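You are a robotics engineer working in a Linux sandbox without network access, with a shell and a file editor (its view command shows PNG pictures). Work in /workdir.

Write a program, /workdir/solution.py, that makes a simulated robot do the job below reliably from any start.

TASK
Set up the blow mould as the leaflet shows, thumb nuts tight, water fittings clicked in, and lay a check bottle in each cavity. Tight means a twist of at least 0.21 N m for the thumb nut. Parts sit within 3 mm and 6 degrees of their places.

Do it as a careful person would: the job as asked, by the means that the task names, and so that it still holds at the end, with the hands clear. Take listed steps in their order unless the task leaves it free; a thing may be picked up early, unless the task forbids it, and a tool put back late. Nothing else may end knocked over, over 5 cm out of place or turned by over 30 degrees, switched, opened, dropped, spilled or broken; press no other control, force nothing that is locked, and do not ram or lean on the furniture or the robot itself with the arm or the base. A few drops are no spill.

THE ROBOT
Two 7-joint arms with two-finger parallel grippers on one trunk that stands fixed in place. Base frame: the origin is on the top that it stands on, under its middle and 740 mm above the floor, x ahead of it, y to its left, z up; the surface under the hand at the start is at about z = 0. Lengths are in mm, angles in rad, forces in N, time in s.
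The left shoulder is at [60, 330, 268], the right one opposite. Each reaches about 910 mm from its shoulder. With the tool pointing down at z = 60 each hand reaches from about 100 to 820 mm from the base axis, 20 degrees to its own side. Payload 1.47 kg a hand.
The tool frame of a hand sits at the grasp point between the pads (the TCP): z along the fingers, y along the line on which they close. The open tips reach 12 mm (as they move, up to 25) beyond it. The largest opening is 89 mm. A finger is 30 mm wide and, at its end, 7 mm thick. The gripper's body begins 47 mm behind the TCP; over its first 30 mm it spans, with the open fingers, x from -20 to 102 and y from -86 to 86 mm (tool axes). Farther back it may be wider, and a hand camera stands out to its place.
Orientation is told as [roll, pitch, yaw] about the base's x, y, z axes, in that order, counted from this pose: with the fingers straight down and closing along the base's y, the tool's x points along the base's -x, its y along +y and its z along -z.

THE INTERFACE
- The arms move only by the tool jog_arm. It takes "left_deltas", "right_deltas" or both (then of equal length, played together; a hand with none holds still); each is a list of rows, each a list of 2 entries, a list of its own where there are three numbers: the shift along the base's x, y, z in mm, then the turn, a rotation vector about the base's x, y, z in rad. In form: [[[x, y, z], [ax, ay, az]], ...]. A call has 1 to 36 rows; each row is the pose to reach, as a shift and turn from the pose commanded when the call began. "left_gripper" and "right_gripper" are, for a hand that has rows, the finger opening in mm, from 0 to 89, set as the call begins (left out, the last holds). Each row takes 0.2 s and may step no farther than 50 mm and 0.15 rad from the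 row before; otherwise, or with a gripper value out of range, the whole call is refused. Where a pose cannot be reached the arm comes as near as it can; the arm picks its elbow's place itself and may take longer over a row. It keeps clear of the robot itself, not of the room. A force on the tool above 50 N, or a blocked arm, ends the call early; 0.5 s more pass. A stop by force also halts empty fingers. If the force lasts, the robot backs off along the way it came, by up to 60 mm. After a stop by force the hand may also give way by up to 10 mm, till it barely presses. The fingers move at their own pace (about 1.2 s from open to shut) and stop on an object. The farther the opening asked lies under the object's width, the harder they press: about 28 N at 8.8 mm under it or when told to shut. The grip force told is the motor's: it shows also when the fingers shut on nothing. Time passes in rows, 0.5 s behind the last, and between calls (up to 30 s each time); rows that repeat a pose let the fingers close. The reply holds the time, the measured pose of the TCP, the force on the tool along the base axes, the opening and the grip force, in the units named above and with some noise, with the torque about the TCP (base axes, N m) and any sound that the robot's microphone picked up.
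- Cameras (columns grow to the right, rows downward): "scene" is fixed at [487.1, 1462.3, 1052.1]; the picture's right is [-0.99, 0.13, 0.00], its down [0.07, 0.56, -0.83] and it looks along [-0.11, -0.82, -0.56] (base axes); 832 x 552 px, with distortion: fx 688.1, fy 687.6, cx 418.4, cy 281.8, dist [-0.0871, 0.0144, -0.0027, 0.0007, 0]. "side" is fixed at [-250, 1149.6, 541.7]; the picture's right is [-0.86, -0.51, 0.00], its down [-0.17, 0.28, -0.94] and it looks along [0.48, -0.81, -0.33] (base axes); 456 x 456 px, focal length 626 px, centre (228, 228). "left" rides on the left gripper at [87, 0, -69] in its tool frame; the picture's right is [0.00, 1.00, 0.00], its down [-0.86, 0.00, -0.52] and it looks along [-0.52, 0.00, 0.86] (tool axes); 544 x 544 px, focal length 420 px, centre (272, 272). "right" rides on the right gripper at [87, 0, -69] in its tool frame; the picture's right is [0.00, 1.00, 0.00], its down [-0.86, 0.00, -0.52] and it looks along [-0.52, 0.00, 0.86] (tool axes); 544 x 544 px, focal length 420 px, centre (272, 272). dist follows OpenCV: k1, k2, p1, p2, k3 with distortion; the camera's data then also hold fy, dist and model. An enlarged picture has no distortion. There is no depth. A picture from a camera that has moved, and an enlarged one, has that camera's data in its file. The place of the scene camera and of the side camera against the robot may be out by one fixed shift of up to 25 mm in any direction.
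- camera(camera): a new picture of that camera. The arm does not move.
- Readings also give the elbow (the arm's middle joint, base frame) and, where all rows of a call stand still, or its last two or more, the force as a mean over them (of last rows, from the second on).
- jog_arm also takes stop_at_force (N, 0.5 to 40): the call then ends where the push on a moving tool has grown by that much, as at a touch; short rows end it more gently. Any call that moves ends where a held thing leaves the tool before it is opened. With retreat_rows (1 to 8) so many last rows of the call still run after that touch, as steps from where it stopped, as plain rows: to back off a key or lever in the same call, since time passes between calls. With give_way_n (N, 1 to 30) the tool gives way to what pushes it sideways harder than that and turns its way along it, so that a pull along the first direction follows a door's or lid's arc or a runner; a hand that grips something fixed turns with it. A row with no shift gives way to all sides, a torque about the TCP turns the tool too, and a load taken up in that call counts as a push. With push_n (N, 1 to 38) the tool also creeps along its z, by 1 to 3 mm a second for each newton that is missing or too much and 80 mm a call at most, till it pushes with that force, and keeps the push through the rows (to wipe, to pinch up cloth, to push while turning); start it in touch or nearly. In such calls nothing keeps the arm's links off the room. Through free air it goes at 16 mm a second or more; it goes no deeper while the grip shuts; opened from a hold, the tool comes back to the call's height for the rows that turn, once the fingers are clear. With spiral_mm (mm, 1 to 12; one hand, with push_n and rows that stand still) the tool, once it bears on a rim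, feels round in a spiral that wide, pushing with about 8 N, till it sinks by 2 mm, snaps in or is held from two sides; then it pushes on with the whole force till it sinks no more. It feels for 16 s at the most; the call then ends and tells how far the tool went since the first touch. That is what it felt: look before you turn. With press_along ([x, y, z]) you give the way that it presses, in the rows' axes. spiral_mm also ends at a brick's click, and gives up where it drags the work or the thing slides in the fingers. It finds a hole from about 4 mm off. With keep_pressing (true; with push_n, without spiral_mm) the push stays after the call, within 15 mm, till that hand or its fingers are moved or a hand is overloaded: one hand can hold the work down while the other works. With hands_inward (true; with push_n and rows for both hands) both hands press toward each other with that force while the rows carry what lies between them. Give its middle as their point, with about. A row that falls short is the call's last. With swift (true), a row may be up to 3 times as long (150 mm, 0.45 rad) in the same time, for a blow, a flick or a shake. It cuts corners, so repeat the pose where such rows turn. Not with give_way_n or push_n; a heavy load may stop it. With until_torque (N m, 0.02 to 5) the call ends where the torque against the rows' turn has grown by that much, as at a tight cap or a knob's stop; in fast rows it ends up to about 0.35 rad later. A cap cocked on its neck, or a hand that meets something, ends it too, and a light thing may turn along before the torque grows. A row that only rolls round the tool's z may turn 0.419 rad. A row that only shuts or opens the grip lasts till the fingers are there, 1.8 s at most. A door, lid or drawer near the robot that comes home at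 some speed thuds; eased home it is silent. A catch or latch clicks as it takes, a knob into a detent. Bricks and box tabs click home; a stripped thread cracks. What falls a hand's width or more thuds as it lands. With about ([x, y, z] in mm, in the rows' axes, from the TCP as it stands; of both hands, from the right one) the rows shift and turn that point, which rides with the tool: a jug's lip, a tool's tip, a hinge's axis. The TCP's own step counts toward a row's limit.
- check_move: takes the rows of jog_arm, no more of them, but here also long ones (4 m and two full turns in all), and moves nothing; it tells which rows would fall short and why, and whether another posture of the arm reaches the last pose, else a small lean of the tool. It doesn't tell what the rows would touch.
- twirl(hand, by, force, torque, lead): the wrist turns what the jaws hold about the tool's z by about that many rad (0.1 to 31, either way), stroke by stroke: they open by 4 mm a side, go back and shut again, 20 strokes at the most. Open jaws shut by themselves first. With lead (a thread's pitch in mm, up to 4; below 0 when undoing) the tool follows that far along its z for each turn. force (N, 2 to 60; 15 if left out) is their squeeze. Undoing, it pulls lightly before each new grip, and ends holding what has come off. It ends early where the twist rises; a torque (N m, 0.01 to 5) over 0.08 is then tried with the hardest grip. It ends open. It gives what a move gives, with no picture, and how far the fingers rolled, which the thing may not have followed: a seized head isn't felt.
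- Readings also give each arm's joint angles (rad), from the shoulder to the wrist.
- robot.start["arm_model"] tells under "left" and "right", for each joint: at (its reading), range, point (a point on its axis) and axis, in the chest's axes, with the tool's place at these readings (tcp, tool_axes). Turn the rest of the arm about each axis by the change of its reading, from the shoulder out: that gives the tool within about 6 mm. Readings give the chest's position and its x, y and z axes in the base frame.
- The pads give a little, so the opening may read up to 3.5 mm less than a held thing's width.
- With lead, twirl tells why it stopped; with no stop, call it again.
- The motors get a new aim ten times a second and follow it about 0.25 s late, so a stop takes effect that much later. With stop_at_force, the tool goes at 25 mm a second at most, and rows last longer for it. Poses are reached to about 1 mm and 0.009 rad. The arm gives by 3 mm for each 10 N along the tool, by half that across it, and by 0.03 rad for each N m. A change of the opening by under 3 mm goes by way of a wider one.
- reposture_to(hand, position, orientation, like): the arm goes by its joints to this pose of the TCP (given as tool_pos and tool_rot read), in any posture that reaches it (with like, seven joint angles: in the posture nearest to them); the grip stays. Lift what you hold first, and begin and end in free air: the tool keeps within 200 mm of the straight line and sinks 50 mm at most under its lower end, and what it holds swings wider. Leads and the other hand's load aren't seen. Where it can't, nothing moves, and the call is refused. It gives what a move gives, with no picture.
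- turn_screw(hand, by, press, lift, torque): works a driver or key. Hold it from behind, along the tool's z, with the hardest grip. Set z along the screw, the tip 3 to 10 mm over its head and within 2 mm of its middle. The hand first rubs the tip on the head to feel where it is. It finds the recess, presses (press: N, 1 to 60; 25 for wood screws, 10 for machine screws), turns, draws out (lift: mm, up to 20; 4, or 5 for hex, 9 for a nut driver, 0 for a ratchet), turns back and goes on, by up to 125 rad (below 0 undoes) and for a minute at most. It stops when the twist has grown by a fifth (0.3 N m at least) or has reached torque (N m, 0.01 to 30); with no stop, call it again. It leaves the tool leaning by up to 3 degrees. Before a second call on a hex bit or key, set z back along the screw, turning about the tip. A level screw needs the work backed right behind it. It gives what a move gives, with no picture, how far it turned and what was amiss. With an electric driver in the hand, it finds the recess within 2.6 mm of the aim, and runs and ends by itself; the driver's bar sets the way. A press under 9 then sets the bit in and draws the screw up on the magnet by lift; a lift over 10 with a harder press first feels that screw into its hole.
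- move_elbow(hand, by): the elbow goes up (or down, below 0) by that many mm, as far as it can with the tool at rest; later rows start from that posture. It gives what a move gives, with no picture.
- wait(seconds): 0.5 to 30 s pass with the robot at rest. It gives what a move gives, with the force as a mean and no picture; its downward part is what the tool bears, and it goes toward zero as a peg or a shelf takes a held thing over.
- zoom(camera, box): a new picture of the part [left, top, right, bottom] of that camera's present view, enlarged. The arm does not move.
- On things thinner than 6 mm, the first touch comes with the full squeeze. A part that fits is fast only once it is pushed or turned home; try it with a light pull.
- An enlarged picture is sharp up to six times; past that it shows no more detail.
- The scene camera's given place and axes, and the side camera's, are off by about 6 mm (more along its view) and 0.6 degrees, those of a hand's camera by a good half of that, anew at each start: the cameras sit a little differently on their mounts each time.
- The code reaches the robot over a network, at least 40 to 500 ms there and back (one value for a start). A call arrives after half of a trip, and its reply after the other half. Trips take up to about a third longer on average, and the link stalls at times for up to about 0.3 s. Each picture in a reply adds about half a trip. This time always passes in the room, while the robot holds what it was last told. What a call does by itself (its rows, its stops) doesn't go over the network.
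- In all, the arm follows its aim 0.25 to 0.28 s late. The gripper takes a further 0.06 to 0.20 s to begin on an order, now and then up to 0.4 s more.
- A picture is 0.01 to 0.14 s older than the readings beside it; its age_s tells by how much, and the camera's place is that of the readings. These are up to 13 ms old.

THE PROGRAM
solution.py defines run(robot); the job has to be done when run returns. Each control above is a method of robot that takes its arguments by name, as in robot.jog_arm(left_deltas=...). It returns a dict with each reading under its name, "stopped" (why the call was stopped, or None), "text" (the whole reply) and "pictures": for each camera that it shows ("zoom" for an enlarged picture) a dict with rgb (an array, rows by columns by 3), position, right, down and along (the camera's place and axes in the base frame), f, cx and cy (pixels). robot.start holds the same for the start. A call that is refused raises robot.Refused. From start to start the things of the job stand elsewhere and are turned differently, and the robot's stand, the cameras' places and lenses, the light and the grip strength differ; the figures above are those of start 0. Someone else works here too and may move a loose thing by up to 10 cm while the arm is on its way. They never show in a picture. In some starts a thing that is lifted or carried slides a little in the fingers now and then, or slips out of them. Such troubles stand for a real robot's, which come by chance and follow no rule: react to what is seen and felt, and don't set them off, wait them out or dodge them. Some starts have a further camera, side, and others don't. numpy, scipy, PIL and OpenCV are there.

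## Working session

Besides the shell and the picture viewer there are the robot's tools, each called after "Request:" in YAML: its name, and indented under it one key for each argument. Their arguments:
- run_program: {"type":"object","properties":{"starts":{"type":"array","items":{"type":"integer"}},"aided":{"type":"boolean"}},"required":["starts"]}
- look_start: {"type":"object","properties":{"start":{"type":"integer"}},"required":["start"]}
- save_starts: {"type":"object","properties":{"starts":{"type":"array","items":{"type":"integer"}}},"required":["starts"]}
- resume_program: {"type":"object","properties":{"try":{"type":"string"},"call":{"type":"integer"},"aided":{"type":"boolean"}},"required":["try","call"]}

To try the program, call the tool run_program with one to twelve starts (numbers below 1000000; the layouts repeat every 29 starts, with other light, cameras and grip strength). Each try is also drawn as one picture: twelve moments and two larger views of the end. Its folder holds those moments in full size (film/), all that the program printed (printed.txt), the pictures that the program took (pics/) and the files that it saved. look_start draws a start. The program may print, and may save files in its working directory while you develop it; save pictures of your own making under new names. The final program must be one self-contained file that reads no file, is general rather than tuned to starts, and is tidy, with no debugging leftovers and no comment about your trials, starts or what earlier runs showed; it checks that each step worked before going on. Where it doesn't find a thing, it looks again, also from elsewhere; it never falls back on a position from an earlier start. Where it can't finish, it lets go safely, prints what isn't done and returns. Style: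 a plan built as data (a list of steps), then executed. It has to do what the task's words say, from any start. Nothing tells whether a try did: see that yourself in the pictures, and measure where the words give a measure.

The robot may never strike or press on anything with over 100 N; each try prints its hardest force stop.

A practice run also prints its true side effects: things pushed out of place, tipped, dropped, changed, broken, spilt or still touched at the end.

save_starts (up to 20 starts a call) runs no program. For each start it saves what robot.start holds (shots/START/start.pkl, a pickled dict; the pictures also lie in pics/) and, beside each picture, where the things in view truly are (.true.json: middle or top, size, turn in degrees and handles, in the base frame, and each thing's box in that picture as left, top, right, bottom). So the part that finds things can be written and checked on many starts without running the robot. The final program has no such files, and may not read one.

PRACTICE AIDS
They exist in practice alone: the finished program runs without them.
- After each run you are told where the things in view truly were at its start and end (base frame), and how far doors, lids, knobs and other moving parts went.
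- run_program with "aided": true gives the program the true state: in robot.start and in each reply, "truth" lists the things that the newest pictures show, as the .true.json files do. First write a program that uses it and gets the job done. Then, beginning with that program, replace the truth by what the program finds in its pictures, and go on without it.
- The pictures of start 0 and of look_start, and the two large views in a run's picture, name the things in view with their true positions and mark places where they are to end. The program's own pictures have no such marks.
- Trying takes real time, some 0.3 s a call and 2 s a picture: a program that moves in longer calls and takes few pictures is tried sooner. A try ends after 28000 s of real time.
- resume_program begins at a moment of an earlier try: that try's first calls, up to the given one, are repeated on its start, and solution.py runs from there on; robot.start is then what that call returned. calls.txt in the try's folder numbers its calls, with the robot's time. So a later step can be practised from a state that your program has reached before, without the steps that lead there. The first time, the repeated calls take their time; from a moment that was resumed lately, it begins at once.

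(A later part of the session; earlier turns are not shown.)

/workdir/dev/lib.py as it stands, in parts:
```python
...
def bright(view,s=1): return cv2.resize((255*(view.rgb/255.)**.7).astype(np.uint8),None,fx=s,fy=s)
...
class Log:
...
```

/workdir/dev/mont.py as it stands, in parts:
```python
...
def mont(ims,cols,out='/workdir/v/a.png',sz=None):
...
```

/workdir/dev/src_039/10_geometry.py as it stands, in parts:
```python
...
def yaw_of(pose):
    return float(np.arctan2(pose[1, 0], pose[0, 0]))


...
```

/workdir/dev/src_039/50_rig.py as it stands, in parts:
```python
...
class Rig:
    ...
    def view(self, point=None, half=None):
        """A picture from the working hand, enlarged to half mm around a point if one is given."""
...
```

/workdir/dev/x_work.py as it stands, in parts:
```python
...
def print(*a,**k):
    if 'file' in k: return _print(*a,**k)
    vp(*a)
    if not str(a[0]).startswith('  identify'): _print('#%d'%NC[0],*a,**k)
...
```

```bash
cd /workdir; sed -n 520,606p runs/039_start94/verbose.txt | cut -c1-220; cat dev/t_tmp.py; cat dev/t_tmp2.py
```

```text
   #558 jog_a r [-0.2 -0.3 28.5] 6 {'stop_at_force': 15} -> [213.4 -15.9  99.6] E [-0.1  0.3 -0.6] F [0.6 0.9 0.3] gap 26.9 
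   #560 repos r    -> [251.6   4.1 183.7] E [ 0.4 -0.2  0.6] F [-0.7  0.4  1.1] gap 26.9 
   #561 jog_a r [0. 0. 0.] 1 {'right_gripper': 89.0} -> [251.5   4.  183.4] E [ 0.3 -0.3  0.3] F [-0.3 -0.5  0.5] gap 88.6 right_mean force: [0.11, 0.01, 0.01]
  measure v147 blue water fitting off [-0.19  0.01  0.03] turn 0.011 merit 0.92 
== STEP red water fitting on the red side call 562 real 2032
 move red water fitting [  97. -413.   18.] w17 right c3.8(1.5 1.5 0.7) tilt 30->30 open 14 tip [ 3.  0. 24.] end [ 225. -278.   29.] 7s
   #563 jog_a r [0. 0. 0.] 1 {'right_gripper': 31.0} -> [251.5   4.  183.3] E [ 0.3 -0.3  0.2] F [-0.1 -0.6  0.8] gap 30.9 right_mean force: [-0.1, 0.0, 0.0]
   #564 repos r    -> [ 360.2 -242.2  155.4] E [-0.   0.  -0.2] F [-0.5 -0.3 -0.3] gap 30.9 
   #565 repos r    -> [ 271.7 -439.1  134.3] E [-0.5  0.2 -0.3] F [-0.2  0.2 -0.6] gap 30.9 
   #566 repos r    -> [ 115.9 -484.   120.9] E [-0.1  0.7  0.3] F [0.4 0.  0.2] gap 30.9 
  sight v148 red water fitting shift [-0.08  0.38  0.  ] turn 0.000 merit 0.89
   #569 jog_a r [-14.1  52.8 -62.9] 17 {'stop_at_force': 4.0} -> [ 102.2 -433.1   57.3] E [ 0.3 -1.2 -0.5] F [-0.2 -0.3 -0.2] gap 30.9 
   #570 jog_a r [-0.2  0.7  0.3] 1  -> [ 101.3 -431.8   58. ] E [-0.4 -0.5 -0. ] F [ 0.4 -0.3 -0.1] gap 30.9 
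   #571 jog_a r [ -2.7  10.1 -12.1] 7 {'stop_at_force': 4.0} -> [  98.8 -421.9   46.2] E [-0.2 -0.8  0.3] F [-0.1  0.6  0. ] gap 30.9 
   #572 jog_a r [0. 0. 0.] 1 {'right_gripper': 0.0} -> [  98.8 -421.8   46.1] E [-0.2 -0.7  0.2] F [ 0.2  0.4 -0.1] gap 16.8 right_mean force: [-0.06, 0.19, -0.13]
   #573 jog_a r [ 17.  -63.5  74.9] 20 {'stop_at_force': 15} -> [ 115.6 -484.9  121.5] E [-0.4 -0.3  0.6] F [0.  0.7 0.4] gap 5.8 
red water fitting on the red side: the red water fitting slipped out of the fingers.
   #574 repos r    -> [ 115.7 -485.   121.3] E [-17.7  66.8 -99.1] F [-1.1 -0.3  0.3] gap 0.0 stopped (right hand): the held thing left the tool; the commanded pose is now the measured one
   #575 repos r    -> [ 168.9 -531.4  220.5] E [ 0.2 -0.   0.1] F [ 0.7 -0.1  0.1] gap 0.0 
   #576 jog_a r [0. 0. 0.] 1 {'right_gripper': 89.0} -> [ 168.8 -531.6  220.3] E [ 0.1 -0.2 -0.1] F [-0.2  0.4  0.4] gap 88.8 right_mean force: [0.14, 0.0, -0.08]
   #578 repos r    -> [  57.3 -531.9  220.4] E [ 0.  -0.5 -0. ] F [ 0.2  0.6 -1.4] gap 88.8 
  identify#31 ['red'] [ 113. -476.   16.] -> None 3.5s
   #580 repos r    -> [ 117.5 -460.8  235.2] E [ 0.4 -0.5  0.7] F [-0.4 -0.3  0.2] gap 88.8 
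  identify#32 ['red'] [ 113. -476.   16.] -> None 3.8s
   #582 repos r    -> [ 239.1 -546.   346.5] E [ 0.2 -0.3  0.7] F [-0.1  0.2  0.1] gap 88.8 
   #584 repos r    -> [ 239.2 -406.   345.8] E [ 0.3 -0.3 -0. ] F [ 0.6  0.4 -0.7] gap 88.8 
   #586 repos r    -> [ 174.6 -472.4  284.4] E [-0.1  0.1  0.2] F [-0.4 -0.3 -0.9] gap 88.8 
   #587 repos r    -> [  96.7 -513.7  220.1] E [-0.5 -0.3  0.1] F [ 0.4 -0.1 -0.6] gap 88.8 
   #589 repos r    -> [ 193.5 -417.   219.7] E [-0.2 -0.2 -0.3] F [ 0.3 -0.5  0.5] gap 88.8 
  identify#33 ['red'] [ 118. -437.   15.] -> red water fitting [ 115.5 -446.5    8.6] tilt 91 merit 0.87 11.1s
   #591 repos r    -> [ 127.7 -490.8  287.3] E [ 0.1 -0.3 -0. ] F [ 0.1 -0.5 -0.3] gap 88.8 
   REFUSED reposture_to right from [-1.08 -0.82  0.02  2.5  -0.07  1.75  2.85] [ 127.7 -490.8  287.3] to [-1.02 -1.11  0.    2.79 -0.07  1.75  2.91] [ 104.28 -435.22  227.31] gap 88.8 held None it found no way there; not
   #592 repos r    -> [ 104.7 -435.4  337.7] E [ 0.4 -0.2  0.4] F [ 0.3 -0.3 -0.2] gap 88.8 
   REFUSED reposture_to right from [-1.05 -1.    0.02  2.43 -0.07  2.    2.87] [ 104.7 -435.4  337.7] to [-1.02 -1.11  0.    2.79 -0.07  1.75  2.91] [ 104.28 -435.22  227.31] gap 88.8 held None it found no way there; not
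   #593 repos r    -> [ 104.7 -435.2  408.3] E [0.4 0.  1. ] F [ 0.2 -0.3 -0.4] gap 88.8 
   REFUSED reposture_to right from [-1.01 -0.89  0.    2.17 -0.07  2.15  2.88] [ 104.7 -435.2  408.3] to [-1.02 -1.11  0.    2.79 -0.07  1.75  2.91] [ 104.28 -435.22  227.31] gap 88.8 held None it found no way there; not
   #594 repos r    -> [ 147.  -537.   336.9] E [ 0.  -0.4 -0.4] F [-0.5  0.1  0.1] gap 88.8 
   REFUSED reposture_to right from [-1.08 -0.61  0.    2.25 -0.08  1.8   2.84] [ 147.  -537.   336.9] to [-1.02 -1.11  0.    2.79 -0.07  1.75  2.91] [ 104.28 -435.22  227.31] gap 88.8 held None it found no way there; not
   #595 repos r    -> [ 156.2 -562.   397.1] E [-0.5 -0.3  0.3] F [ 0.7  0.2 -0.2] gap 88.8 
   REFUSED reposture_to right from [-1.09 -0.49  0.    1.98 -0.09  1.93  2.82] [ 156.2 -562.   397.1] to [-1.02 -1.11  0.    2.79 -0.07  1.75  2.91] [ 104.28 -435.22  227.31] gap 88.8 held None it found no way there; not
   #596 repos r    -> [  50.6 -537.1  299. ] E [-0.5 -0.6  0.5] F [-1.   0.  -0.3] gap 88.8 
   #597 repos r    -> [  -7.9 -480.2  187.1] E [ 0.1 -0.6  0.4] F [-0.2 -0.3  0.3] gap 88.8 
  identify#34 ['red'] [ 118. -437.   15.] -> red water fitting [ 115.6 -446.4    8.8] tilt 91 merit 0.86 3.1s
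 move red water fitting [ 116. -446.    9.] w17 right c5.5(2.4 1.6 1.5) tilt 29->30 open 14 tip [-2.  0. 31.] end [416. 130.   9.] 23s
   #599 jog_a r [0. 0. 0.] 1 {'right_gripper': 31.0} -> [  -7.8 -480.1  186.8] E [ 0.2 -0.5  0.1] F [0.1 0.3 0.4] gap 30.8 right_mean force: [0.09, 0.07, 0.16]
   #600 repos r    -> [ 112.1 -478.4  107.7] E [ 0.2 -0.1  0.6] F [-0.6  0.4  0.7] gap 30.8 
  sight v157 red water fitting shift [-0.05  0.09  0.  ] turn 0.007 merit 0.83
   #603 jog_a r [  3.   26.6 -60.4] 14 {'stop_at_force': 4.0} -> [ 114.5 -452.1   46.9] E [-0.5 -0.4  0.2] F [-0.1  0.3 -0.8] gap 30.8 
   #604 jog_a r [ 0.3  0.2 -0.1] 1  -> [ 114.4 -452.3   46.9] E [-0.8 -0.8  0.3] F [-0.9  0.1  0.5] gap 30.8 
   #605 jog_a r [  0.7   6.5 -14.6] 7 {'stop_at_force': 4.0} -> [ 116.  -444.7   32. ] E [ 0.1  0.3 -0. ] F [ 0.2 -0.4  0.1] gap 30.8 
   #606 jog_a r [0. 0. 0.] 1 {'right_gripper': 0.0} -> [ 116.  -444.8   32. ] E [ 0.1  0.2 -0. ] F [-0.5  0.3 -0.1] gap 0.0 right_mean force: [0.02, 0.01, -0.07]
   #607 jog_a r [0. 0. 0.] 1 {'right_gripper': 31.0} -> [ 116.  -444.8   32. ] E [ 0.1  0.2 -0. ] F [ 0.2  0.2 -0.7] gap 30.8 right_mean force: [0.03, 0.06, 0.17]
red water fitting on the red side: the red water fitting was not gripped squarely.
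   #608 jog_a r [ -3.5 -32.   72.1] 16 {'stop_at_force': 15} -> [ 112.4 -477.7  104.3] E [-0.1 -0.7  0.2] F [ 0.   0.3 -0.6] gap 30.8 
   #609 repos r    -> [ 136.2 -523.1  214. ] E [ 0.3 -0.7  0.6] F [-0.6  1.4 -1.3] gap 30.8 
   #610 jog_a r [0. 0. 0.] 1 {'right_gripper': 89.0} -> [ 135.8 -522.9  213.7] E [-0.1 -0.5  0.3] F [-0.4 -0.4  0.4] gap 88.8 right_mean force: [0.29, 0.11, -0.01]
   #612 repos r    -> [ 191.6 -426.   213.5] E [-0.1 -0.1  0.1] F [ 0.3  0.  -0.3] gap 88.8 
  identify#35 ['red'] [ 116. -446.    9.] -> None 1.5s
   #614 repos r    -> [ 101.4 -487.1  200.1] E [-0.  -0.2  0.3] F [-0.8 -0.1 -0.4] gap 88.8 
   #615 repos r    -> [  -7.7 -480.   187.3] E [ 0.3 -0.6  0.4] F [-0.1  0.8  0.7] gap 88.8 
  identify#36 ['red'] [ 116. -446.    9.] -> None 3.4s
   #617 repos r    -> [  81.7 -528.7  270.9] E [-0.1 -0.3  0.5] F [-0.5  0.  -0.3] gap 88.8 
   #618 repos r    -> [ 239.3 -516.5  345.7] E [ 0.4 -0.2 -0.1] F [0.6 0.5 0.3] gap 88.8 
   #620 repos r    -> [ 239.2 -375.9  346.3] E [0.3 0.4 0.5] F [-0.4 -0.1  1.2] gap 88.8 
   #622 repos r    -> [ 177.  -429.2  245.4] E [-0.5 -0.5  0.4] F [-0.1  0.8 -0.4] gap 88.8 
   #623 repos r    -> [ 151.7 -429.2  220.2] E [-0.8 -0.5  0.2] F [ 1.  -0.6  0.5] gap 88.8 
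   #625 repos r    -> [ 187.7 -297.6  220.4] E [-0.1 -0.7  0.4] F [-0.6 -0.6 -0.4] gap 88.8 
  identify#37 ['red'] [ 132. -353.   15.] -> None 4.4s
   #627 repos r    -> [ 158.5 -420.7  220.2] E [-0.6 -0.8  0.1] F [-0.7  0.1 -0.1] gap 88.8 
   #628 repos r    -> [  37.  -467.9  218.7] E [-0.7 -0.2  0.2] F [-0.1 -1.1 -0.2] gap 88.8 
   #629 repos r    -> [  41.4 -443.6  193.6] E [-0.3 -0.6  0.1] F [ 1.1 -0.9 -0.4] gap 88.8 
  identify#38 ['red'] [ 132. -353.   15.] -> red water fitting [ 125.5 -359.3    9. ] tilt 92 merit 0.79 4.9s
   #631 repos r    -> [  36.9 -468.4  219.4] E [-0.2  0.   0.3] F [0.  1.  0.4] gap 88.8 
   #632 repos r    -> [ 124.2 -479.   287.1] E [ 0.3  0.5 -0.2] F [-0.1 -0.5 -0.4] gap 88.8 
   #633 repos r    -> [ 239.4 -428.7  346.1] E [0.5 0.6 0.3] F [0.5 0.5 0.5] gap 88.8 
   #635 repos r    -> [ 250.8 -357.2  348.4] E [0.4 0.2 0.2] F [ 0.1  0.1 -0.3] gap 88.8 
   #636 repos r    -> [ 238.6 -289.2  345.9] E [-0.3  0.1  0.1] F [-0.5 -0.6  0.1] gap 88.8 
   #638 repos r    -> [ 206.9 -303.3  237.8] E [ 0.7  0.3 -0.8] F [0.3 0.3 0.7] gap 88.8 
   #639 repos r    -> [ 181.3 -303.5  212.8] E [ 0.1  0.1 -0.8] F [-0.4  0.4 -1.1] gap 88.8 
   #641 repos r    -> [ 182.8 -372.5  213. ] E [-0.1  0.2 -0.5] F [ 0.6 -0.2 -0.3] gap 88.8 
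   #642 repos r    -> [ 146.1 -435.2  213.5] E [ 0.2  0.2 -0.1] F [ 0.6  0.  -0.1] gap 88.8 
  identify#39 ['red'] [ 125. -359.    9.] -> red water fitting [ 125.4 -359.5    9. ] tilt 92 merit 0.77 2.8s
   #644 repos r    -> [ 184.1 -481.6  273.9] E [-0.1  0.1 -0.2] F [ 0.2  0.3 -0.4] gap 88.8 
   #645 repos r    -> [  35.1 -449.3  186. ] E [ 0.2  0.6 -1.1] F [ 0.2 -0.2 -0.5] gap 88.8 
  identify#40 ['red'] [ 125. -359.    9.] -> red water fitting [ 125.4 -359.5    9. ] tilt 91 merit 0.79 3.0s
 SHOVE red water fitting [ 125. -359.    9.] None 4s
red water fitting on the red side: no hand gets at the red water fitting.
exec(open('/workdir/dev/lib.py').read())
class Rob:
    def __init__(s,l): s.start=startpkl(l)
def show(m,th):
    a,b=m.start.place@m.grip.pose,m.end.place@m.grip.pose
    return '%s c%.1f(%.1f %.1f %.1f) tilt %.0f->%.0f open %.0f tcp %s end %s'%(m.hand[0],m.cost,m.grip.cost,m.start.cost,m.end.cost,np.degrees(np.arccos(-a[2,2]*.99999)),np.degrees(np.arccos(-b[2,2]*.99999)),m.start.opening-m.grip.width,(m.grip.pose[:3,3]+tip(m.grip.width)*m.grip.pose[:3,2]).round(0),m.end.place[:3,3].round(0))
def setup(run,snap):
    l=int(run.split('start')[1])%29; d=pickle.load(open('/workdir/runs/%s/snap%d.pkl'%(run,snap),'rb'))
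    rig=Rig(Rob(l)); rig.room.things=[Thing(ALLK[n],p.copy(),placed=pl) for n,p,pl,_ in d['room']]; eyes=Eyes(rig); eyes.bench=d['bench']; eyes.mould=rig.room.all_of(MOULD)[0]
    return rig,eyes,None
if __name__=='__main__':
    rig,eyes,P=setup('028_start14',401)
    for t in rig.room.things: print(t.kind.name,t.middle.round(0),round(np.degrees(yaw_of(t.pose))))
    th=min(rig.room.all_of(NUT),key=lambda t:norm(t.middle-(152,-301,7)))
    starts=squared(th)@np.array(NUT.likes); print(th.pose)
    import collections; st=collections.Counter(); t=time.time()
    for grip in grips(NUT):
        c,o=P.elbow_room(th,grip,starts,(7,4.5,3))
        if not np.isfinite(c.min()): st['room']+=1; continue
        if not fits_in_hand(NUT,grip): st['fit']+=1; continue
        r=[P.best_stop(h,th,grip,starts,c,o).cost for h in HANDS]
        tl=starts[c.argmin()]@grip.pose
        print('grip %.1f'%grip.cost,'tip',(grip.pose[:3,3]+tip(grip.width)*grip.pose[:3,2]).round(0),'tilt %.0f'%np.degrees(np.arccos(-tl[2,2])),'n',np.isfinite(c).sum(),'c %.1f'%c.min(),np.round(r,1),'z',tl[:3,2],'x',tl[:3,0])
    print(st,time.time()-t)
exec(open('/workdir/dev/t_tmp.py').read().split("if __name__")[0])
d=pickle.load(open('/tmp/case24.pkl','rb'))
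rig=Rig(Rob(2)); rig.room.things=[Thing(ALLK[n],p.copy()) for n,p in d['room']]; eyes=Eyes(rig); eyes.bench=d['bench']; eyes.mould=rig.room.all_of(MOULD)[0]
th=Thing(BASE,d['got'][1]); rig.room.things.append(th)
P=Planner(eyes,th,[]); import collections; st=collections.Counter()
for grip in grips(BASE,0.):
    c,o=P.room_at_start(grip)
    if not np.isfinite(c.min()): st['room']+=1; continue
    if not fits_in_hand(BASE,grip): st['fit']+=1; continue
    r=[P.start(h,grip).cost for h in HANDS]; st[np.isfinite(r).any()]+=1
print(st)
t=time.time(); m=P.by_way_of_bench(); print(m and show(m,th),time.time()-t)
```

```bash
cd /workdir; cat dev/src/40_arm.py dev/src/50_rig.py
```

```text
# ---------------------------------------------------------------- the arms' build

HAND_DOWN = np.diag([-1.0, 1.0, -1.0])
CAMERA = frame((86.7, 0, -69.3), np.array([[0, 1, 0], [-0.8559, 0, -0.5172], [-0.5172, 0, 0.8559]]).T)
FOCAL, PIXELS = 420.0, 544
PAD_HALF_WIDTH, PAD_LENGTH, WIDEST = 15.5, 38.0, 89.0
SWIVELS = np.array([0, 0.5, -0.5, 1.0, -1.0, 1.5, -1.5])

# The links of the right arm with all joints at zero: joint, radius, and a path from the base's axis.
LINKS = ((1, 50, [(0, 0, 268), (0, 95, 268), (0, 85, 330), (0, 0, 430)]),
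         (2, 47, [(0, 0, 460), (52, 0, 561)]),
         (3, 45, [(52, -75, 561), (-25, 0, 680)]),
         (4, 45, [(-25, 0, 720), (-25, -45, 830), (-25, -55, 903), (-25, 25, 903)]),
         (5, 40, [(-25, 0, 903), (-101, 0, 895), (-101, 0, 985)]))


def tip(gap):
    """How far the finger tips reach beyond the TCP."""
    return np.sqrt(55 ** 2 - (gap / 2 - 9) ** 2) - 30


@functools.cache
def fingers(gap):
    y, z = gap / 2, tip(gap)
    return Kind("fingers", Shape([box for s in SIDES for box in (
        Box((-PAD_HALF_WIDTH, PAD_HALF_WIDTH), (s * y, s * (y + 7)), (z - 40, z)),
        Box((-8, 8), (s * y, s * (y + 12.5)), (z - 40, z - 8)),
        Box((-13, 13), (s * (y + 1), s * (y + 17)), (z - 54, z - 38)),
        Box((-13, 13), (s * (y + 17), s * (y + 30)), (z - 75, z - 48)),
        Box((-13, 13), (s * (y + 30), s * max(y + 43, 52)), (z - 85, z - 58)))], pitch=3.0))


PALM = Shape([Box((-20, 32), (-52, 52), (-100, -46)), Box((-35, 38), (-52, 52), (-155, -100)),
              Box((76, 112), (-13, 13), (-98, -65)), Box((38, 90), (-10, 10), (-128, -92)),
              Box((-56, -32), (-15, 15), (-118, -82))], pitch=8.0)
PALM_BALLS = np.array([(5, -25, -75, 31), (5, 25, -75, 31), (0, -20, -125, 39), (0, 20, -125, 39),
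                       (94, 0, -82, 23), (60, 0, -108, 15), (-42, 0, -100, 20), (0, 0, -15, 22)], float)
COLUMNS = np.array([(60.0, 330.0, 0.0), (60.0, -330.0, 0.0)])
COLUMN_BALLS = np.array([(16, 0, 64, 60), (-27, 0, 69, 61), (10, 0, 119, 53), (3, 0, 148, 62), (6, 0, 193, 55),
                         (0, 0, 245, 56)])


def column_clearance(tools, gap):
    """How much nearer the robot would let a hand come to an arm's column, for a stack of poses."""
    y, z = gap / 2, tip(gap)
    half = np.array([(0, y - 2, z - 17, 31), (0, y + 32, z - 74, 21), (0, 58, -45, 19), (6, 20, -68, 45),
                     (-21, 0, -107, 45), (107, 12, -82, 12), (-54, 15, -83, 12), (0, 0, -200, 40)])
    hand = np.vstack([half, half * (1, -1, 1, 1)])
    apart = apply(tools, hand[:, :3])[:, :, None, None] - (COLUMNS[:, None] + COLUMN_BALLS[:, :3])
    return (norm(apart, axis=-1) - hand[:, 3, None, None] - COLUMN_BALLS[:, 3]).min((1, 2, 3))


def off_columns(tools, reach):
    """A level direction away from the arms' columns that fades out at reach mm from them."""
    away = (tools[..., None, :3, 3] - COLUMNS) * (1, 1, 0)
    return (unit(away) * np.clip((reach - norm(away, axis=-1, keepdims=True)) / 80, 0, 1)).sum(-2)


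def joint_line(a, b, pitch):
    """Evenly spaced postures from one to another, no more than pitch apart."""
    return np.linspace(a, b, 2 + int(abs(np.subtract(a, b) / pitch).max()))


class Arm:
    """Kinematics for stacks of joint angles."""

    def __init__(self, start, hand):
        model = start["arm_model"][hand]
        chest = np.array(start["chest position"])
        self.limits, self.points, self.axes = np.array(model["range"]), model["point"] + chest, unit(model["axis"])
        self.tool = frame(model["tcp"] + chest, turn(rotvec(np.transpose(model["tool_axes"]))))
        links, self.tool = self.links(-np.array(model["at"]))
        self.points, self.axes = self.joints(links)
        self.base = self.points[0] * (1, 1, 0)
        self.mirror = np.where(np.arange(7) % 2, 1, np.sign(self.axes[0, 2]))
        balls = [(joint, radius, a + t * (np.subtract(b, a))) for joint, radius, path in LINKS
                 for a, b in zip(path, path[1:]) for t in steps(0, 1, 45 / norm(np.subtract(b, a)))]
        self.ball_joints = np.array([b[0] for b in balls] + [6] * len(PALM_BALLS))
        self.ball_radii = np.array([b[1] for b in balls] + list(PALM_BALLS[:, 3]))
        self.ball_points = np.vstack([self.base + np.array([b[2] for b in balls]) * (1, self.mirror[0], 1),
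                                      apply(self.tool, PALM_BALLS[:, :3])])
        apart = self.ball_joints - self.ball_joints[:, None]
        self.ball_pairs = np.nonzero((apart >= 3) | ((apart == 2) & (self.ball_joints[:, None] == 4)))

    def links(self, q):
        """How each link is moved from where it is with all joints at zero, and the tool's pose."""
        moves = np.zeros((*q.shape, 4, 4))
        spins = turn((q[..., None] * self.axes).reshape(-1, 3)).reshape(*q.shape, 3, 3)
        moves[..., :3, :3], moves[..., 3, 3] = spins, 1
        moves[..., :3, 3] = self.points - (spins @ self.points[..., None])[..., 0]
        for i in range(1, 7):
            moves[..., i, :, :] = moves[..., i - 1, :, :] @ moves[..., i, :, :]
        return moves, moves[..., 6, :, :] @ self.tool

    def joints(self, links):
        spins = links[..., :3, :3]
        return (spins @ self.points[..., None])[..., 0] + links[..., :3, 3], (spins @ self.axes[..., None])[..., 0]

    def pose(self, q):
        return self.links(q)[1]

    def balls(self, q):
        """The centres of the balls that stand for the arm and the hand."""
        links = self.links(q)[0][..., self.ball_joints, :, :]
        return (links[..., :3, :3] @ self.ball_points[..., None])[..., 0] + links[..., :3, 3]

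    def own_clearance(self, balls):
        a, b = self.ball_pairs
        return (norm(balls[..., a, :] - balls[..., b, :], axis=-1) - self.ball_radii[a] - self.ball_radii[b]).min(-1)

    def solve(self, poses, q):
        """Joint angles for the poses, found from q with its third angle kept, and which of them are usable."""
        q, free = q.copy(), [0, 1, 3, 4, 5, 6]
        active = np.arange(len(q))
        for _ in range(30):
            links, tools = self.links(q[active])
            miss = np.hstack([(poses[active, :3, 3] - tools[:, :3, 3]) / 300,
                              rotvec(poses[active, :3, :3] @ tools[:, :3, :3].transpose(0, 2, 1))])
            points, axes = self.joints(links)
            rows = np.concatenate([np.cross(axes, tools[:, None, :3, 3] - points) / 300, axes], -1)[:, free]
            step = np.linalg.solve(rows @ rows.transpose(0, 2, 1) + 1e-3 * np.eye(6), rows @ miss[..., None])[..., 0]
            q[active[:, None], free] += step / np.maximum(1, abs(step).max(1, keepdims=True) / 0.5)
            active = active[norm(miss, axis=1) > 2e-3]
            if not len(active):
                break
        q[:, [0, 4, 6]] = (q[:, [0, 4, 6]] + np.pi) % (2 * np.pi) - np.pi
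        usable = ((q > self.limits[:, 0] + 0.06) & (q < self.limits[:, 1] - 0.06)).all(1) & (q[:, 3] > 0.6)
        usable[active] = False
        return q, usable

    def seeds(self, poses, swivel):
        """Joint angles from which to solve: elbow up, the arm turned toward the wrist."""
        wrist = poses[:, :3, 3] - 247 * poses[:, :3, 2] - self.base
        azimuth = np.arctan2(wrist[:, 1], wrist[:, 0])
        q = np.tile([0, -0.1, swivel, 1.9, 0, 1.3, 0], (len(poses), 1))
        q[:, 0] = azimuth - swivel
        left = rotvec(self.pose(q * self.mirror)[:, :3, :3].transpose(0, 2, 1) @ poses[:, :3, :3])
        q[:, 6] = left[:, 2]
        return q * self.mirror
# ---------------------------------------------------------------- the room and the robot in it

WALL = 770.0
CRUISE = 75.0       # on its way the hand stays above this height, and so above any loose part


def way_out(tools):
    """The direction, in the plane of the pads, that leads up and away from the arms' columns."""
    way, closing = Z + off_columns(tools, 170), tools[..., :3, 1]
    return unit(way - (way * closing).sum(-1, keepdims=True) * closing)


class Room:
    """The bench and the things on it, as far as they are known."""

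    def __init__(self, arms):
        self.things = [Thing(ARM_COLUMN, frame(arm.base)) for arm in arms] + [Thing(POLE, frame())]

    def all_of(self, *kinds):
        return [thing for thing in self.things if thing.kind in kinds]

    def besides(self, *some):
        return [thing for thing in self.things if thing not in some]

    def distance(self, points, ignore=(), reach=20.0, bench=True):
        """How far each point is from the nearest thing, up to reach."""
        flat = points.reshape(-1, 3)
        x, y, z = columns = flat.T.copy()
        d = np.minimum(np.minimum(z if bench else reach, WALL - x), reach)
        least, most = columns.min(1, initial=np.inf), columns.max(1, initial=-np.inf)
        for thing in self.besides(*ignore):
            corners, margin = apply(thing.pose, thing.shape.corners), reach + thing.kind.berth
            low, high = corners.min(0) - margin, corners.max(0) + margin
            if (least < high).all() and (most > low).all():
                near = np.flatnonzero((z < high[2]) & (y > low[1]) & (y < high[1]) & (x > low[0]) & (x < high[0]))
                is_cavity = thing.placed and thing.kind in INSERTS
                measure = thing.shape.distance if is_cavity else thing.shape.bulk_distance
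                d[near] = np.minimum(d[near], measure(apply(inv(thing.pose), flat[near])) - thing.kind.berth)
        return d.reshape(points.shape[:-1])

    def lift_to_stand(self, thing):
        """How far a level thing must be raised to stand on what is under it; 0 if nothing is near."""
        skin = apply(thing.pose, thing.shape.skin)
        foot, lifts = skin[skin[:, 2] < skin[:, 2].min() + 0.3], steps(-3, 3, 0.1)
        foot = 0.8 * foot + 0.2 * foot.mean(0)
        ignore = [thing, *(other for other in self.things if other.kind.berth)]
        sunk = self.distance(foot + lifts[:, None, None] * Z, ignore).min(1) < -0.05
        return lifts[sunk.argmin()] if sunk[0] and not sunk[-1] else 0.0

    def touch(self, thing):
        """The gap between a thing and the rest, below zero where they overlap."""
        skin = apply(thing.pose, thing.shape.skin)
        near = [other for other in self.besides(thing)
                if norm(other.middle - thing.middle) < other.shape.radius + thing.shape.radius + 10]
        return min([skin[:, 2].min()] + [o.shape.distance(apply(inv(o.pose), skin)).min() for o in near])


class Rig:
    """The robot. One hand works at a time while the other is parked."""

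    def __init__(self, robot):
        self.robot, self.reading = robot, robot.start
        self.arms = {hand: Arm(robot.start, hand) for hand in HANDS}
        self.aims = {hand: self.tool(hand) for hand in HANDS}
        self.cameras = {hand: Camera(robot.start["pictures"][hand], self.tool(hand)) for hand in HANDS}
        self.room = Room(self.arms.values())
        self.parking = {hand: self.arms[hand].mirror * (-0.7 * side, -0.2, 2.1 * side, 1.4, 0, 1.6, 0)
                        for hand, side in zip(HANDS, SIDES)}
        self.parked, self.hand = set(), HANDS[0]
        self.held, self.grasp, self.held_gap, self.has_snapped = None, None, 0.0, False

    # ---- readings

    def tool(self, hand=None):
        hand = hand or self.hand
        axes = Rotation.from_euler("xyz", self.reading[f"{hand}_tool_rot"]).as_matrix() @ HAND_DOWN
        return frame(self.reading[f"{hand}_tool_pos"], axes)

    def joints(self, hand=None):
        return np.array(self.reading[f"{hand or self.hand}_joint angles"])

    @property
    def gap(self):
        return self.reading[f"{self.hand}_finger_gap"]

    @property
    def is_gripping(self):
        return self.gap > 3 and self.reading[f"{self.hand}_finger_force"] > 8

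    @property
    def aim(self):
        return self.aims[self.hand]

    # ---- single calls

    def command(self, name, aim, **arguments):
        """Make a call that should leave the working hand at aim."""
        try:
            self.reading = getattr(self.robot, name)(**arguments)
        except self.robot.Refused as refusal:
            raise Refusal(f"{name} was refused: {refusal}") from refusal
        fell_short = self.reading["stopped"] or "out of reach" in self.reading["text"]
        self.aims[self.hand] = self.tool() if fell_short or aim is None else aim
        self.has_snapped |= "snap" in self.reading["text"]
        if self.held:
            self.held.pose = self.tool() @ inv(self.grasp)
            if self.gap < self.held_gap - 4:
                thing, self.held = self.held, None
                raise Trouble(f"the {thing.kind.name} slipped out of the fingers")
        return self.reading

    def rows(self, poses):
        return {f"{self.hand}_deltas": [[(pose - self.aim)[:3, 3].tolist(),
                                         rotvec(pose[:3, :3] @ self.aim[:3, :3].T).tolist()] for pose in poses]}

    def line_to(self, pose, pace):
        shift, spin = (pose - self.aim)[:3, 3], rotvec(pose[:3, :3] @ self.aim[:3, :3].T)
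        count = int(np.clip(np.ceil(max(norm(shift) / pace, norm(spin) / 0.12)), 1, 36))
        return [between(self.aim, pose, k / count) for k in range(1, count + 1)]

    def jog(self, poses, **options):
        return self.command("jog_arm", poses[-1], **self.rows(poses), **options)

    def glide(self, pose, pace=25.0, **options):
        """Move in a straight line by pace mm a row. Tells whether the move ran to its end."""
        start, way = self.aim, (pose - self.aim)[:3, 3]
        reply = self.jog(self.line_to(pose, pace), **options)
        if "on the row's line" in reply["text"]:
            self.aims[self.hand] = between(start, pose, (self.tool() - start)[:3, 3] @ way / (way @ way + 1e-9))
        return not reply["stopped"] and "out of reach" not in reply["text"]

    def can_glide(self, pose):
        return "fall short" not in self.robot.check_move(**self.rows(self.line_to(pose, 25)))["text"]

    def lean(self, shift):
        """Shift the aim a little, and give the force on the tool once it stands."""
        return np.array(self.jog([shifted(self.aim, shift)] * 4)[f"{self.hand}_mean force"])

    def roll(self, by, about):
        """Turn the hand, clockwise from above, about the vertical through a point."""
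        self.jog([turned(self.aim, -Z * t, about) for t in np.sign(by) * steps(0, abs(by), 0.14)])

    def roll_room(self):
        """How far the wrist can turn clockwise."""
        arm = self.arms[self.hand]
        return arm.limits[6, 1] - self.joints()[6] * (arm.axes[6] @ arm.tool[:3, 2])

    def feel_round(self, width):
        """Search in a spiral for the way down, and leave the tool bearing no load."""
        reply = self.command("jog_arm", None, **self.rows([self.aim] * 2), push_n=9, spiral_mm=width,
                             press_along=[0, 0, -1])
        for _ in range(0 if reply["stopped"] else 10):
            if self.lean(Z)[2] < 1:
                break
        self.aims[self.hand] = self.tool()

    def jaws(self, gap):
        self.jog([self.aim], **{f"{self.hand}_gripper": float(np.clip(gap, 0, WIDEST))})

    def take(self, thing, grip):
        """Note that the jaws have shut on a thing, and so have centred and squared it."""
        slide = (inv(thing.pose @ grip) @ self.tool())[:3, 3] * (1, 0, 1)
        self.held, self.grasp, self.held_gap, self.has_snapped = thing, grip @ frame(slide), self.gap, False

    def view(self, point=None, half=None):
        """A picture from the working hand, enlarged to half mm around a point if one is given."""
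        camera = self.cameras[self.hand]
        if point is None:
            picture = self.robot.camera(camera=self.hand)["pictures"][self.hand]
        else:
            p = apply(inv(self.tool() @ CAMERA @ camera.correction), point)
            size = int(np.clip(2 * FOCAL * half / p[2], PIXELS / 6, PIXELS))
            corner = np.clip(PIXELS / 2 + FOCAL * p[:2] / p[2] - size / 2, 0, PIXELS - size).astype(int)
            picture = self.robot.zoom(camera=self.hand, box=[*corner.tolist(), *(corner + size).tolist()])
            picture = picture["pictures"]["zoom"]
        balls = [ball for hand, arm in self.arms.items()
                 for ball, joint in zip(zip(arm.balls(self.joints(hand)), arm.ball_radii), arm.ball_joints)
                 if joint < 4 or hand != self.hand]
        return View(picture, camera, fingers(round(self.gap)), balls)

    # ---- short moves

    def approach(self, pose, way, last, force=4.0):
        """Come to a pose against a direction, carefully over the last mm. Tells whether nothing was in the way."""
        if not self.glide(shifted(pose, way * last), 5, stop_at_force=force):
            return False
        offset = self.trim()
        return self.glide(shifted(pose, offset), 2.5, stop_at_force=force) or norm((self.tool() - pose)[:3, 3]) < 2.5

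    def trim(self):
        """Aim off by part of the error with which the tool stands. Gives that offset."""
        offset = 0.6 * (self.aim - self.tool())[:3, 3]
        if norm(offset) < 0.3:
            return 0 * offset
        self.glide(shifted(self.aim, offset))
        return offset

    def rise(self):
        """Draw the hand, with what it holds, up to where it can travel."""
        for _ in range(4):
            lowest, way = apply(self.tool(), self.load())[:, 2].min(), way_out(self.aim)
            if lowest > CRUISE - 3:
                return
            if not self.glide(shifted(self.aim, way * (CRUISE - lowest) / way[2]), 5, stop_at_force=15):
                break
        raise Trouble("the hand does not come up freely")

    def is_caught(self):
        """Whether the held thing withstands a light pull."""
        self.glide(self.tool())
        caught = any(self.lean(0.9 * Z)[2] < -4.2 for _ in range(7))
        self.glide(self.tool())
        return caught

    # ---- clearances

    def arm_clearance(self, hand, q):
        """The room that the links have, for a stack of postures, with the other arm parked."""
        arm, other = self.arms[hand], HANDS[hand == "left"]
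        balls, outer = arm.balls(q), (arm.ball_joints >= 3) & (arm.ball_joints <= 5)
        to_room = self.room.distance(balls[:, outer], reach=75) - arm.ball_radii[outer]
        parked = self.arms[other].balls(self.parking[other])
        to_other = norm(balls[:, :, None] - parked, axis=-1) - arm.ball_radii[:, None] - arm.ball_radii
        return np.minimum.reduce([arm.own_clearance(balls), to_room.min(1) - 5, to_other.min((1, 2)) - 15])

    def hand_clearance(self, poses, gap, ignore=(), reach=20.0):
        """The room that the hand has, for a stack of poses."""
        to_fingers = self.room.distance(apply(poses, fingers(round(gap)).shape.skin), ignore, reach)
        to_palm = self.room.distance(apply(poses, PALM.skin), ignore, reach + 3) - 3
        return np.minimum.reduce([to_fingers.min(1), to_palm.min(1), column_clearance(poses, gap)])

    def postures(self, hand, *stations):
        """For each run through the stations (stacks of poses): the posture at the first, and a cost of the run."""
        arm, count = self.arms[hand], len(stations[0])
        best, costs = np.zeros((count, 7)), np.full(count, np.inf)
        for swivel in SWIVELS:
            wanted = np.flatnonzero(costs > abs(swivel))
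            q, first = arm.seeds(stations[0][wanted], swivel), None
            cost = np.full(len(wanted), abs(swivel))
            for poses in stations:
                last, (q, usable) = q, arm.solve(poses[wanted], q)
                usable &= first is None or abs(q - last).max(1) < 1.0
                room = np.full(len(q), -np.inf)
                room[usable] = self.arm_clearance(hand, q[usable])
                to_stop = np.minimum(q - arm.limits[:, 0], arm.limits[:, 1] - q).min(1)
                cost += np.where(room < 2, np.inf, np.maximum(0, 1 - room / 25))
                cost += 2 * np.maximum(0, 0.3 - to_stop) + np.maximum(0, 1.0 - q[:, 3])
                first = q if first is None else first
            better = cost < costs[wanted]
            best[wanted[better]], costs[wanted[better]] = first[better], cost[better]
        return best, costs

    # ---- travelling

    def load(self):
        """Points of the working hand and of what it holds, in the tool's frame."""
        points = [fingers(round(self.gap)).shape.skin[::3], PALM.skin]
        if self.held:
            points.append(apply(inv(self.grasp), self.held.shape.skin))
        return np.vstack(points)

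    def leeway(self, q):
        tools = self.arms[self.hand].pose(q)
        points = apply(tools, self.load())
        return np.minimum.reduce([self.room.distance(points, [self.held], 25).min(1),
                                  points[..., 2].min(1) - CRUISE + 15,
                                  column_clearance(tools, self.gap) - 4, self.arm_clearance(self.hand, q) + 5])

    def escapes(self, q):
        """A posture, and others like it with the tool drawn up, or up and out."""
        arm = self.arms[self.hand]
        tool = arm.pose(q)
        shifts = [lift * way for lift in (25, 60, 110, 180, 260) for way in (Z, Z + X, Z + off_columns(tool, 260))]
        raised, usable = arm.solve(np.array([shifted(tool, shift) for shift in shifts]), np.tile(q, (len(shifts), 1)))
        return list(dict.fromkeys(map(tuple, [q, *raised[usable & (abs(raised - q) < 1.5).all(1)]])))

    def route(self, goal, barred):
        """Postures from here to the goal, by as short a way as will do, between which the joints may move evenly.

        No leg of it is like a barred one.
        """
        @functools.cache
        def leeway(a, b):
            return self.leeway(joint_line(a, b, 0.06)).min()

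        outs, ins = self.escapes(self.joints()), self.escapes(goal)
        middle = (self.joints() + goal) / 2
        detours = [(), *([(middle[0], -0.2, middle[2], elbow, 0, elbow - 0.2, middle[6])] for elbow in (1.7, 2.2))]
        ways = [list(dict.fromkeys([outs[0], a, *detour, b, ins[0]])) for a in outs for b in ins for detour in detours]
        ways.sort(key=lambda way: (0.2 + norm(np.diff(way, axis=0), axis=1)).sum())
        at_ends = self.leeway(np.array([outs[0], ins[0]])).min()
        for needed, way in itertools.product((15, 7), ways):
            legs = list(zip(way, way[1:]))
            if all(leeway(a, b) > min(needed, at_ends - 2) for a, b in legs[-1:] + legs):
                stops = np.array([way[0], *(q for a, b in legs for q in joint_line(a, b, [1.1] * 6 + [7])[1:])])
                if not any(abs(stops[i:i + 2] - leg).max() < 0.25 for leg in barred for i in range(len(stops) - 1)):
                    return stops[1:]
        raise Trouble("the arm finds no clear way")

    def reach(self, poses, costs, hands=HANDS):
        """Bring a hand to the best of some poses that it can get to."""
        options = []
        for hand in hands:
            postures, strain = self.postures(hand, poses)
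            total = costs + 0.5 * strain + 0.08 * abs(postures - self.joints(hand)).max(1) + 0.5 * (hand != self.hand)
            options += [(total[i], hand, postures[i], poses[i]) for i in np.flatnonzero(np.isfinite(total))]
        for _, hand, posture, pose in sorted(options, key=lambda option: option[0])[:6]:
            with contextlib.suppress(Trouble):
                return self.travel(hand, posture, pose)
        raise Trouble("no hand gets there")

    def travel(self, hand, goal, pose, widest=WIDEST):
        """Bring a hand to a posture, with its tool at a pose and its jaws no wider than given. The other is parked."""
        self.park(HANDS[hand == "left"])
        self.hand = hand
        self.parked.discard(hand)
        if self.gap > widest + 2:
            self.jaws(widest)
        self.go_to(goal, pose)

    def park(self, hand):
        if hand not in self.parked:
            self.hand = hand
            self.go_to(self.parking[hand], self.arms[hand].pose(self.parking[hand]))
            self.parked.add(hand)

    def go_to(self, goal, pose):
        """Follow a route to a posture. Where the robot refuses a leg of it, go on by another."""
        barred = []
        for _ in range(5):
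            *stops, last = self.route(goal, barred)
            for q, tool in [*((q, self.arms[self.hand].pose(q)) for q in stops), (last, pose)]:
                try:
                    self.take_posture(q, tool)
                except Refusal:
                    barred.append([self.joints(), q])
                    break
            else:
                return
        raise Trouble("the robot refuses every way there")

    def take_posture(self, q, pose):
        angles = Rotation.from_matrix(pose[:3, :3] @ HAND_DOWN).as_euler("xyz")
        reply = self.command("reposture_to", pose, hand=self.hand, position=pose[:3, 3].tolist(),
                             orientation=angles.tolist(), like=q.tolist())
        if reply["stopped"]:
            raise Trouble(f"the arm was stopped on its way: {reply['stopped']}")
```

```bash
cd /workdir; cat > /tmp/a.py <<'E'
exec(open('/workdir/dev/t_tmp.py').read().split("if __name__")[0])
L=Log('039_start94')
print(L.L.keys())
e=L.L['ident'][39]; print({k:(v if k!='room' else len(v)) for k,v in e.items()})
for n,p in e['room']: print(n,p[:3,3].round(0),round(np.degrees(yaw_of(p))))
print(e['got'][1].round(2))
ims=[bright(L.view(n)) for n in [157]+list(e['views'])[-3:]]
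mont(ims)
E
python3 /tmp/a.py; sed -n 1,200p dev/src/20_things.py
```

```text
dict_keys(['views', 'ident', 'surveyed', 'bench', 'sights', 'grasps', 'room', 'cameras', 'start'])
{'kinds': ['red water fitting'], 'point': array([ 125.47, -359.32,    9.03]), 'views': [168, 169], 'room': 24, 'got': ('red water fitting', array([[   0.98,   -0.15,    0.11,  123.39],
       [  -0.11,   -0.01,    0.99, -377.29],
       [  -0.15,   -0.99,   -0.03,    9.45],
       [   0.  ,    0.  ,    0.  ,    1.  ]]))}
arm column [ 60. 330.   0.] 0
arm column [  60. -330.    0.] 0
camera pole [0. 0. 0.] 0
mould [ 305. -150.    0.] 0
leaflet [ 565. -150.    0.] 0
tray [ 310. -460.    0.] 0
clamp bar [ 373. -150.   44.] 0
bar rest [ 500. -101.    0.] -5
check bottle [ 340. -501.   41.] 77
check bottle [ 340. -420.   41.] 143
blue water fitting [225. -22.  29.] -1
base insert [ 255. -218.   24.] 0
base insert [255. -82.  24.] 0
guide bush [ 494. -380.    0.] -179
guide bush [ 503. -281.   -0.] 179
neck insert [ 350. -218.   25.] 0
body insert [300. -83.  24.] 0
neck insert [350. -82.  24.] 0
guide pin [   3. -411.    0.] 178
guide pin [ 455. -291.    0.] -177
body insert [ 301. -219.   25.] 0
clamp bar [ 237. -150.   44.] 0
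thumb nut [ 373. -150.   49.] -2
thumb nut [ 237. -150.   48.] 2
[[   0.98   -0.15    0.11  123.39]
 [  -0.11   -0.01    0.99 -377.29]
 [  -0.15   -0.99   -0.03    9.45]
 [   0.      0.      0.      1.  ]]
# ---------------------------------------------------------------- the things of the job

SIDES = (1, -1)
MOULD_TOP, POCKET_FLOOR, POCKET_END, POCKET_Y = 40.0, 24.6, 68.1, 67.9
STUD_X, STUD_TOP, PORT_X, GUIDE_X, HOLE_Y = 68.1, 58.2, -80.0, 28.0, 128.0
INSERT_HEIGHT, INSERT_WIDTH, STEP_HEIGHT = 38.0, 55.9, 15.5
TRAY_TOP, BOTTLE_RADIUS = 18.0, 23.2

# A way to take hold: the jaws' closing axis, the width, and points that lie midway between the faces.
Hold = namedtuple("Hold", "axis width patch")


@dataclass(eq=False)
class Kind:
    name: str
    shape: Shape
    colour: str = "grey"
    count: int = 1
    holds: tuple = ()
    likes: tuple = (np.eye(4),)     # the turns that leave it looking the same
    rests: tuple = ()               # its directions that may point up where it is let go, the usual one first
    is_round: bool = False
    berth: float = 0.0              # the room to leave around it


@dataclass(eq=False)
class Thing:
    kind: Kind
    pose: np.ndarray
    views: tuple = ()
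    merit: float = 0.0
    placed: bool = False
    rechecked: bool = False     # it was doubted once, and then found in the same place

    @property
    def shape(self):
        return self.kind.shape

    @property
    def middle(self):
        return apply(self.pose, self.shape.middle)

    @property
    def is_level(self):
        """Whether it rests in its usual way."""
        return abs((self.pose[:3, :3] @ self.kind.rests[0])[2] - 1) < 0.003


def bore(low, high, radius, **where):
    """A hole with a rim at each end."""
    return [Cone(low, high, radius, **where), Cone(low - 0.3, high + 0.3, radius, **where)]


def insert_kind(name, colour, block, step, cavity, flat_ends):
    sides, length = (-INSERT_WIDTH / 2, INSERT_WIDTH / 2), 2 * max(map(abs, block))
    pieces = [(xs, height) for xs, height in ((block, INSERT_HEIGHT), (step, STEP_HEIGHT)) if xs]
    solids = [Box(xs, sides, (0, height)) for xs, height in pieces]
    where = dict(at=Z * INSERT_HEIGHT, axis=X)
    mouths = [Cone(x - 0.3, x + 0.3, r, **where) for x, r in cavity if x in block]
    lips = [line((a, s * r, INSERT_HEIGHT), (b, s * q, INSERT_HEIGHT), 2)
            for (a, r), (b, q) in zip(cavity, cavity[1:]) for s in SIDES]
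    across = np.vstack([grid(steps(*xs, 2), [0], steps(0, height, 2)) for xs, height in pieces])
    along = grid([0], steps(*sides, 2), steps(0, STEP_HEIGHT - 1, 2))
    holds = tuple(hold for s in SIDES for hold in (Hold(s * Y, INSERT_WIDTH, across), Hold(s * X, length, along)))
    likes = (np.eye(4),) if step else (np.eye(4), frame(axes=turn(Z * np.pi)))
    return Kind(name, Shape(solids, lathe(cavity, **where) + mouths, lips), colour, 2, holds, likes,
                (Z, *(-end for end in flat_ends), -Z))


def round_kind(name, colour, count, profile, hollows, gripped, rests, **looks):
    """A kind that is turned about its z axis. gripped gives the width of each stretch by which it may be held."""
    holds = tuple(Hold(Y, width, grid([0], [0], steps(*stretch, 1))) for stretch, width in gripped.items())
    length, end = profile[-1][0], min(profile[0][1], profile[-1][1])
    if length < 60:
        holds += (Hold(Z, length, np.vstack([ring(Z * length / 2, r, 1)[:, :3] for r in (end / 3, end)])),)
    likes = tuple(frame(axes=turn(Z * t)) for t in np.arange(24) * np.pi / 12)
    return Kind(name, Shape(lathe(profile), hollows, **{"pitch": 1.0, **looks}), colour, count, holds, likes,
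                rests, True)


def fitting_kind(colour):
    profile = [(0, 3.8), (0.9, 4.7), (11, 4.7), (11, 8.87), (16, 8.87), (16, 8.45), (35.9, 8.45)]
    return round_kind(f"{colour} water fitting", colour, 1, profile, bore(20, 35.9, 2.9),
                      {(17, 35): 17.0, (1, 10): 9.4}, (Z, X))


def mould_shape():
    solids = [Box((-100, 100), (-150, 150), (0, MOULD_TOP)), Box((-70, 70), (-170, 170), (0, 8))]
    hollows, marks = [], []
    for s in SIDES:
        solids += lathe([(MOULD_TOP, 3.8), (STUD_TOP - 1.7, 3.8), (STUD_TOP, 2.9)], at=(s * STUD_X, 0, 0))
        solids += [Cone(8, 12.5, 7.3, at=(x, s * 161, 0)) for x in (-50, 50)]
        across = (s * POCKET_Y - 28.5, s * POCKET_Y + 28.5)
        hollows += [Box((-POCKET_END, POCKET_END), across, (POCKET_FLOOR, z)) for z in (MOULD_TOP, MOULD_TOP + 1)]
        for x, radius in ((GUIDE_X, 6.1), (-GUIDE_X, 6.1), (PORT_X, 5.1)):
            hollows += bore(25, MOULD_TOP, radius, at=(x, s * HOLE_Y, 0))
        marks += [ring(np.array([PORT_X, s * HOLE_Y, MOULD_TOP]), radius, 2) for radius in (9.5, 13.8)]
    return Shape(solids, hollows, marks, pitch=3.0)


def tray_shape():
    solids = [Box((-120, 120), (-105, 105), (0, TRAY_TOP))]
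    solids += [Box((40, 84), (y - 2.6, y + 2.6), (TRAY_TOP, 24.5)) for y in (-59, -21, 21, 59)]
    solids += [Cone(TRAY_TOP, 26, 2.7, at=(-80, y, 0)) for y in (26, 78)]
    holes = [(-24.5, y, 6.2) for y in (-78, -26, 26, 78)] + [(-80, y, 5.2) for y in (-78, -26)]
    return Shape(solids, [c for x, y, r in holes for c in bore(6, TRAY_TOP, r, at=(x, y, 0))], pitch=3.0)


BASE = insert_kind("base insert", "orange", (-2.86, 18.85), (-18.85, -2.86),
                   [(10.7, 0), (10.7, 19.5), (15.3, 24), (18.85, 24)], [X])
NECK = insert_kind("neck insert", "grey", (-23.35, 7.4), (7.4, 23.35),
                   [(-23.35, 24.3), (-14.9, 17), (4.25, 17), (4.25, 10.9), (7.4, 10.9)], [-X])
BODY = insert_kind("body insert", "grey", (-24.9, 24.9), None, [(-24.9, 23.9), (24.9, 23.9)], [X, -X])
BAR = Kind("clamp bar", Shape([Box((-15, 15), (-105, 105), (-4, 4))], bore(-4, 4, 4.9),
                              [ring(Z * z, 4.9, 0.6) for z in (-4, 4)], pitch=3.0), "grey", 2,
           tuple(Hold(X, 30.0, grid([0], y + steps(-16, 16, 2), steps(-4, 4, 1))) for y in (0, 30)),
           tuple(frame(axes=turn(axis * np.pi)) for axis in (0 * Z, X, Y, Z)), (Z, -Z))
NUT = round_kind("thumb nut", "brass", 2, [(0, 8), (4, 8), (4, 13.7), (14, 13.7)], bore(0, 14, 4.4),
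                 {(4, 14): 27.4}, (Z, unit(Z + X), X, -Z))
PIN = round_kind("guide pin", "grey", 2, [(0, 4.8), (1, 5.8), (12.8, 5.8), (12.8, 9.9), (16.8, 9.9), (16.8, 6.95),
                                          (51.5, 6.95), (55.2, 4.7)], [], {(18, 51): 14.0, (1, 12): 11.6}, (Z, X),
                 marks=[ring(Z * 55.2, 4.7, 0.5)])
BUSH = round_kind("guide bush", "brass", 2, [(0, 4.8), (1.1, 5.85), (12.9, 5.85), (12.9, 9.9), (34.9, 9.9)],
                  bore(15, 34.9, 7.25), {(13, 35): 20.0, (1, 12): 11.7}, (Z, X))
BLUE, RED = fitting_kind("blue"), fitting_kind("red")
BOTTLE = round_kind("check bottle", "clear", 2, [(0, 19), (4.6, 23.2), (58.9, 23.2), (65.5, 16.6), (84.5, 16.6)], [],
                    {(15, 55): 46.7, (71, 84): 35.0}, (X,), pitch=2.0, clear=True)
INSERTS = (BASE, NECK, BODY)
SMALL_KINDS = (*INSERTS, NUT, PIN, BUSH, BLUE, RED, BOTTLE)

MOULD = Kind("mould", mould_shape())
TRAY = Kind("tray", tray_shape())
BAR_REST = Kind("bar rest", Shape([Box((-55, 55), (s * 65, s * 75), (0, 12)) for s in SIDES]
                                  + [Box((-5.5, 5.5), (-65, 65), (0, 5))], pitch=3.0))
LEAFLET = Kind("leaflet", Shape([Box((0, 3), (-210, 210), (0, 300))], pitch=8.0), berth=4)
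LEAFLET_LEAN = turn(Y * np.radians(30))
ARM_COLUMN = Kind("arm column", Shape([Cone(0, 9, 63), Cone(9, 268, 46), Box((-112, -40), (-26, 26), (12, 56))],
                                      pitch=8.0), berth=4)
POLE = Kind("camera pole", Shape([Cone(0, 55, 49), Cone(55, 90, 36), Box((-130, 66), (-32, 32), (85, 110)),
                                  Box((-75, 20), (-20, 20), (110, 350)), Box((-170, -25), (-20, 20), (350, 900))],
                                 pitch=8.0), berth=9)Traceback (most recent call last):
  File "/tmp/a.py", line 8, in <module>
    mont(ims)
    ~~~~^^^^^
TypeError: mont() missing 1 required positional argument: 'cols'
```

```bash
cd /workdir; cat dev/mont.py; sed -i 's/^mont(ims)/mont(ims,3)/' /tmp/a.py; python3 /tmp/a.py >/dev/null
```

```text
import cv2,numpy as np,pickle,sys
def mont(ims,cols,out='/workdir/v/a.png',sz=None):
    ims=[np.ascontiguousarray(i) for i in ims]
    if sz: ims=[cv2.resize(i,sz if isinstance(sz,tuple) else (sz,sz),interpolation=cv2.INTER_AREA) for i in ims]
    H=max(i.shape[0] for i in ims);W=max(i.shape[1] for i in ims)
    rows=-(-len(ims)//cols); o=np.zeros((rows*H,cols*W,3),np.uint8)
    for k,i in enumerate(ims):
        if i.ndim==2: i=np.dstack([i]*3)
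        o[k//cols*H:k//cols*H+i.shape[0],k%cols*W:k%cols*W+i.shape[1]]=i
    cv2.imwrite(out,o[:,:,::-1])
def load(run): return pickle.load(open(f'/workdir/runs/{run}/log.pkl','rb'))
if __name__=='__main__':
    L=load(sys.argv[1]); a,b,c=map(int,sys.argv[2:5]); sz=int(sys.argv[5]) if len(sys.argv)>5 else None
    mont([p['rgb'] for p in L[a:b]],c,sz=sz)
```

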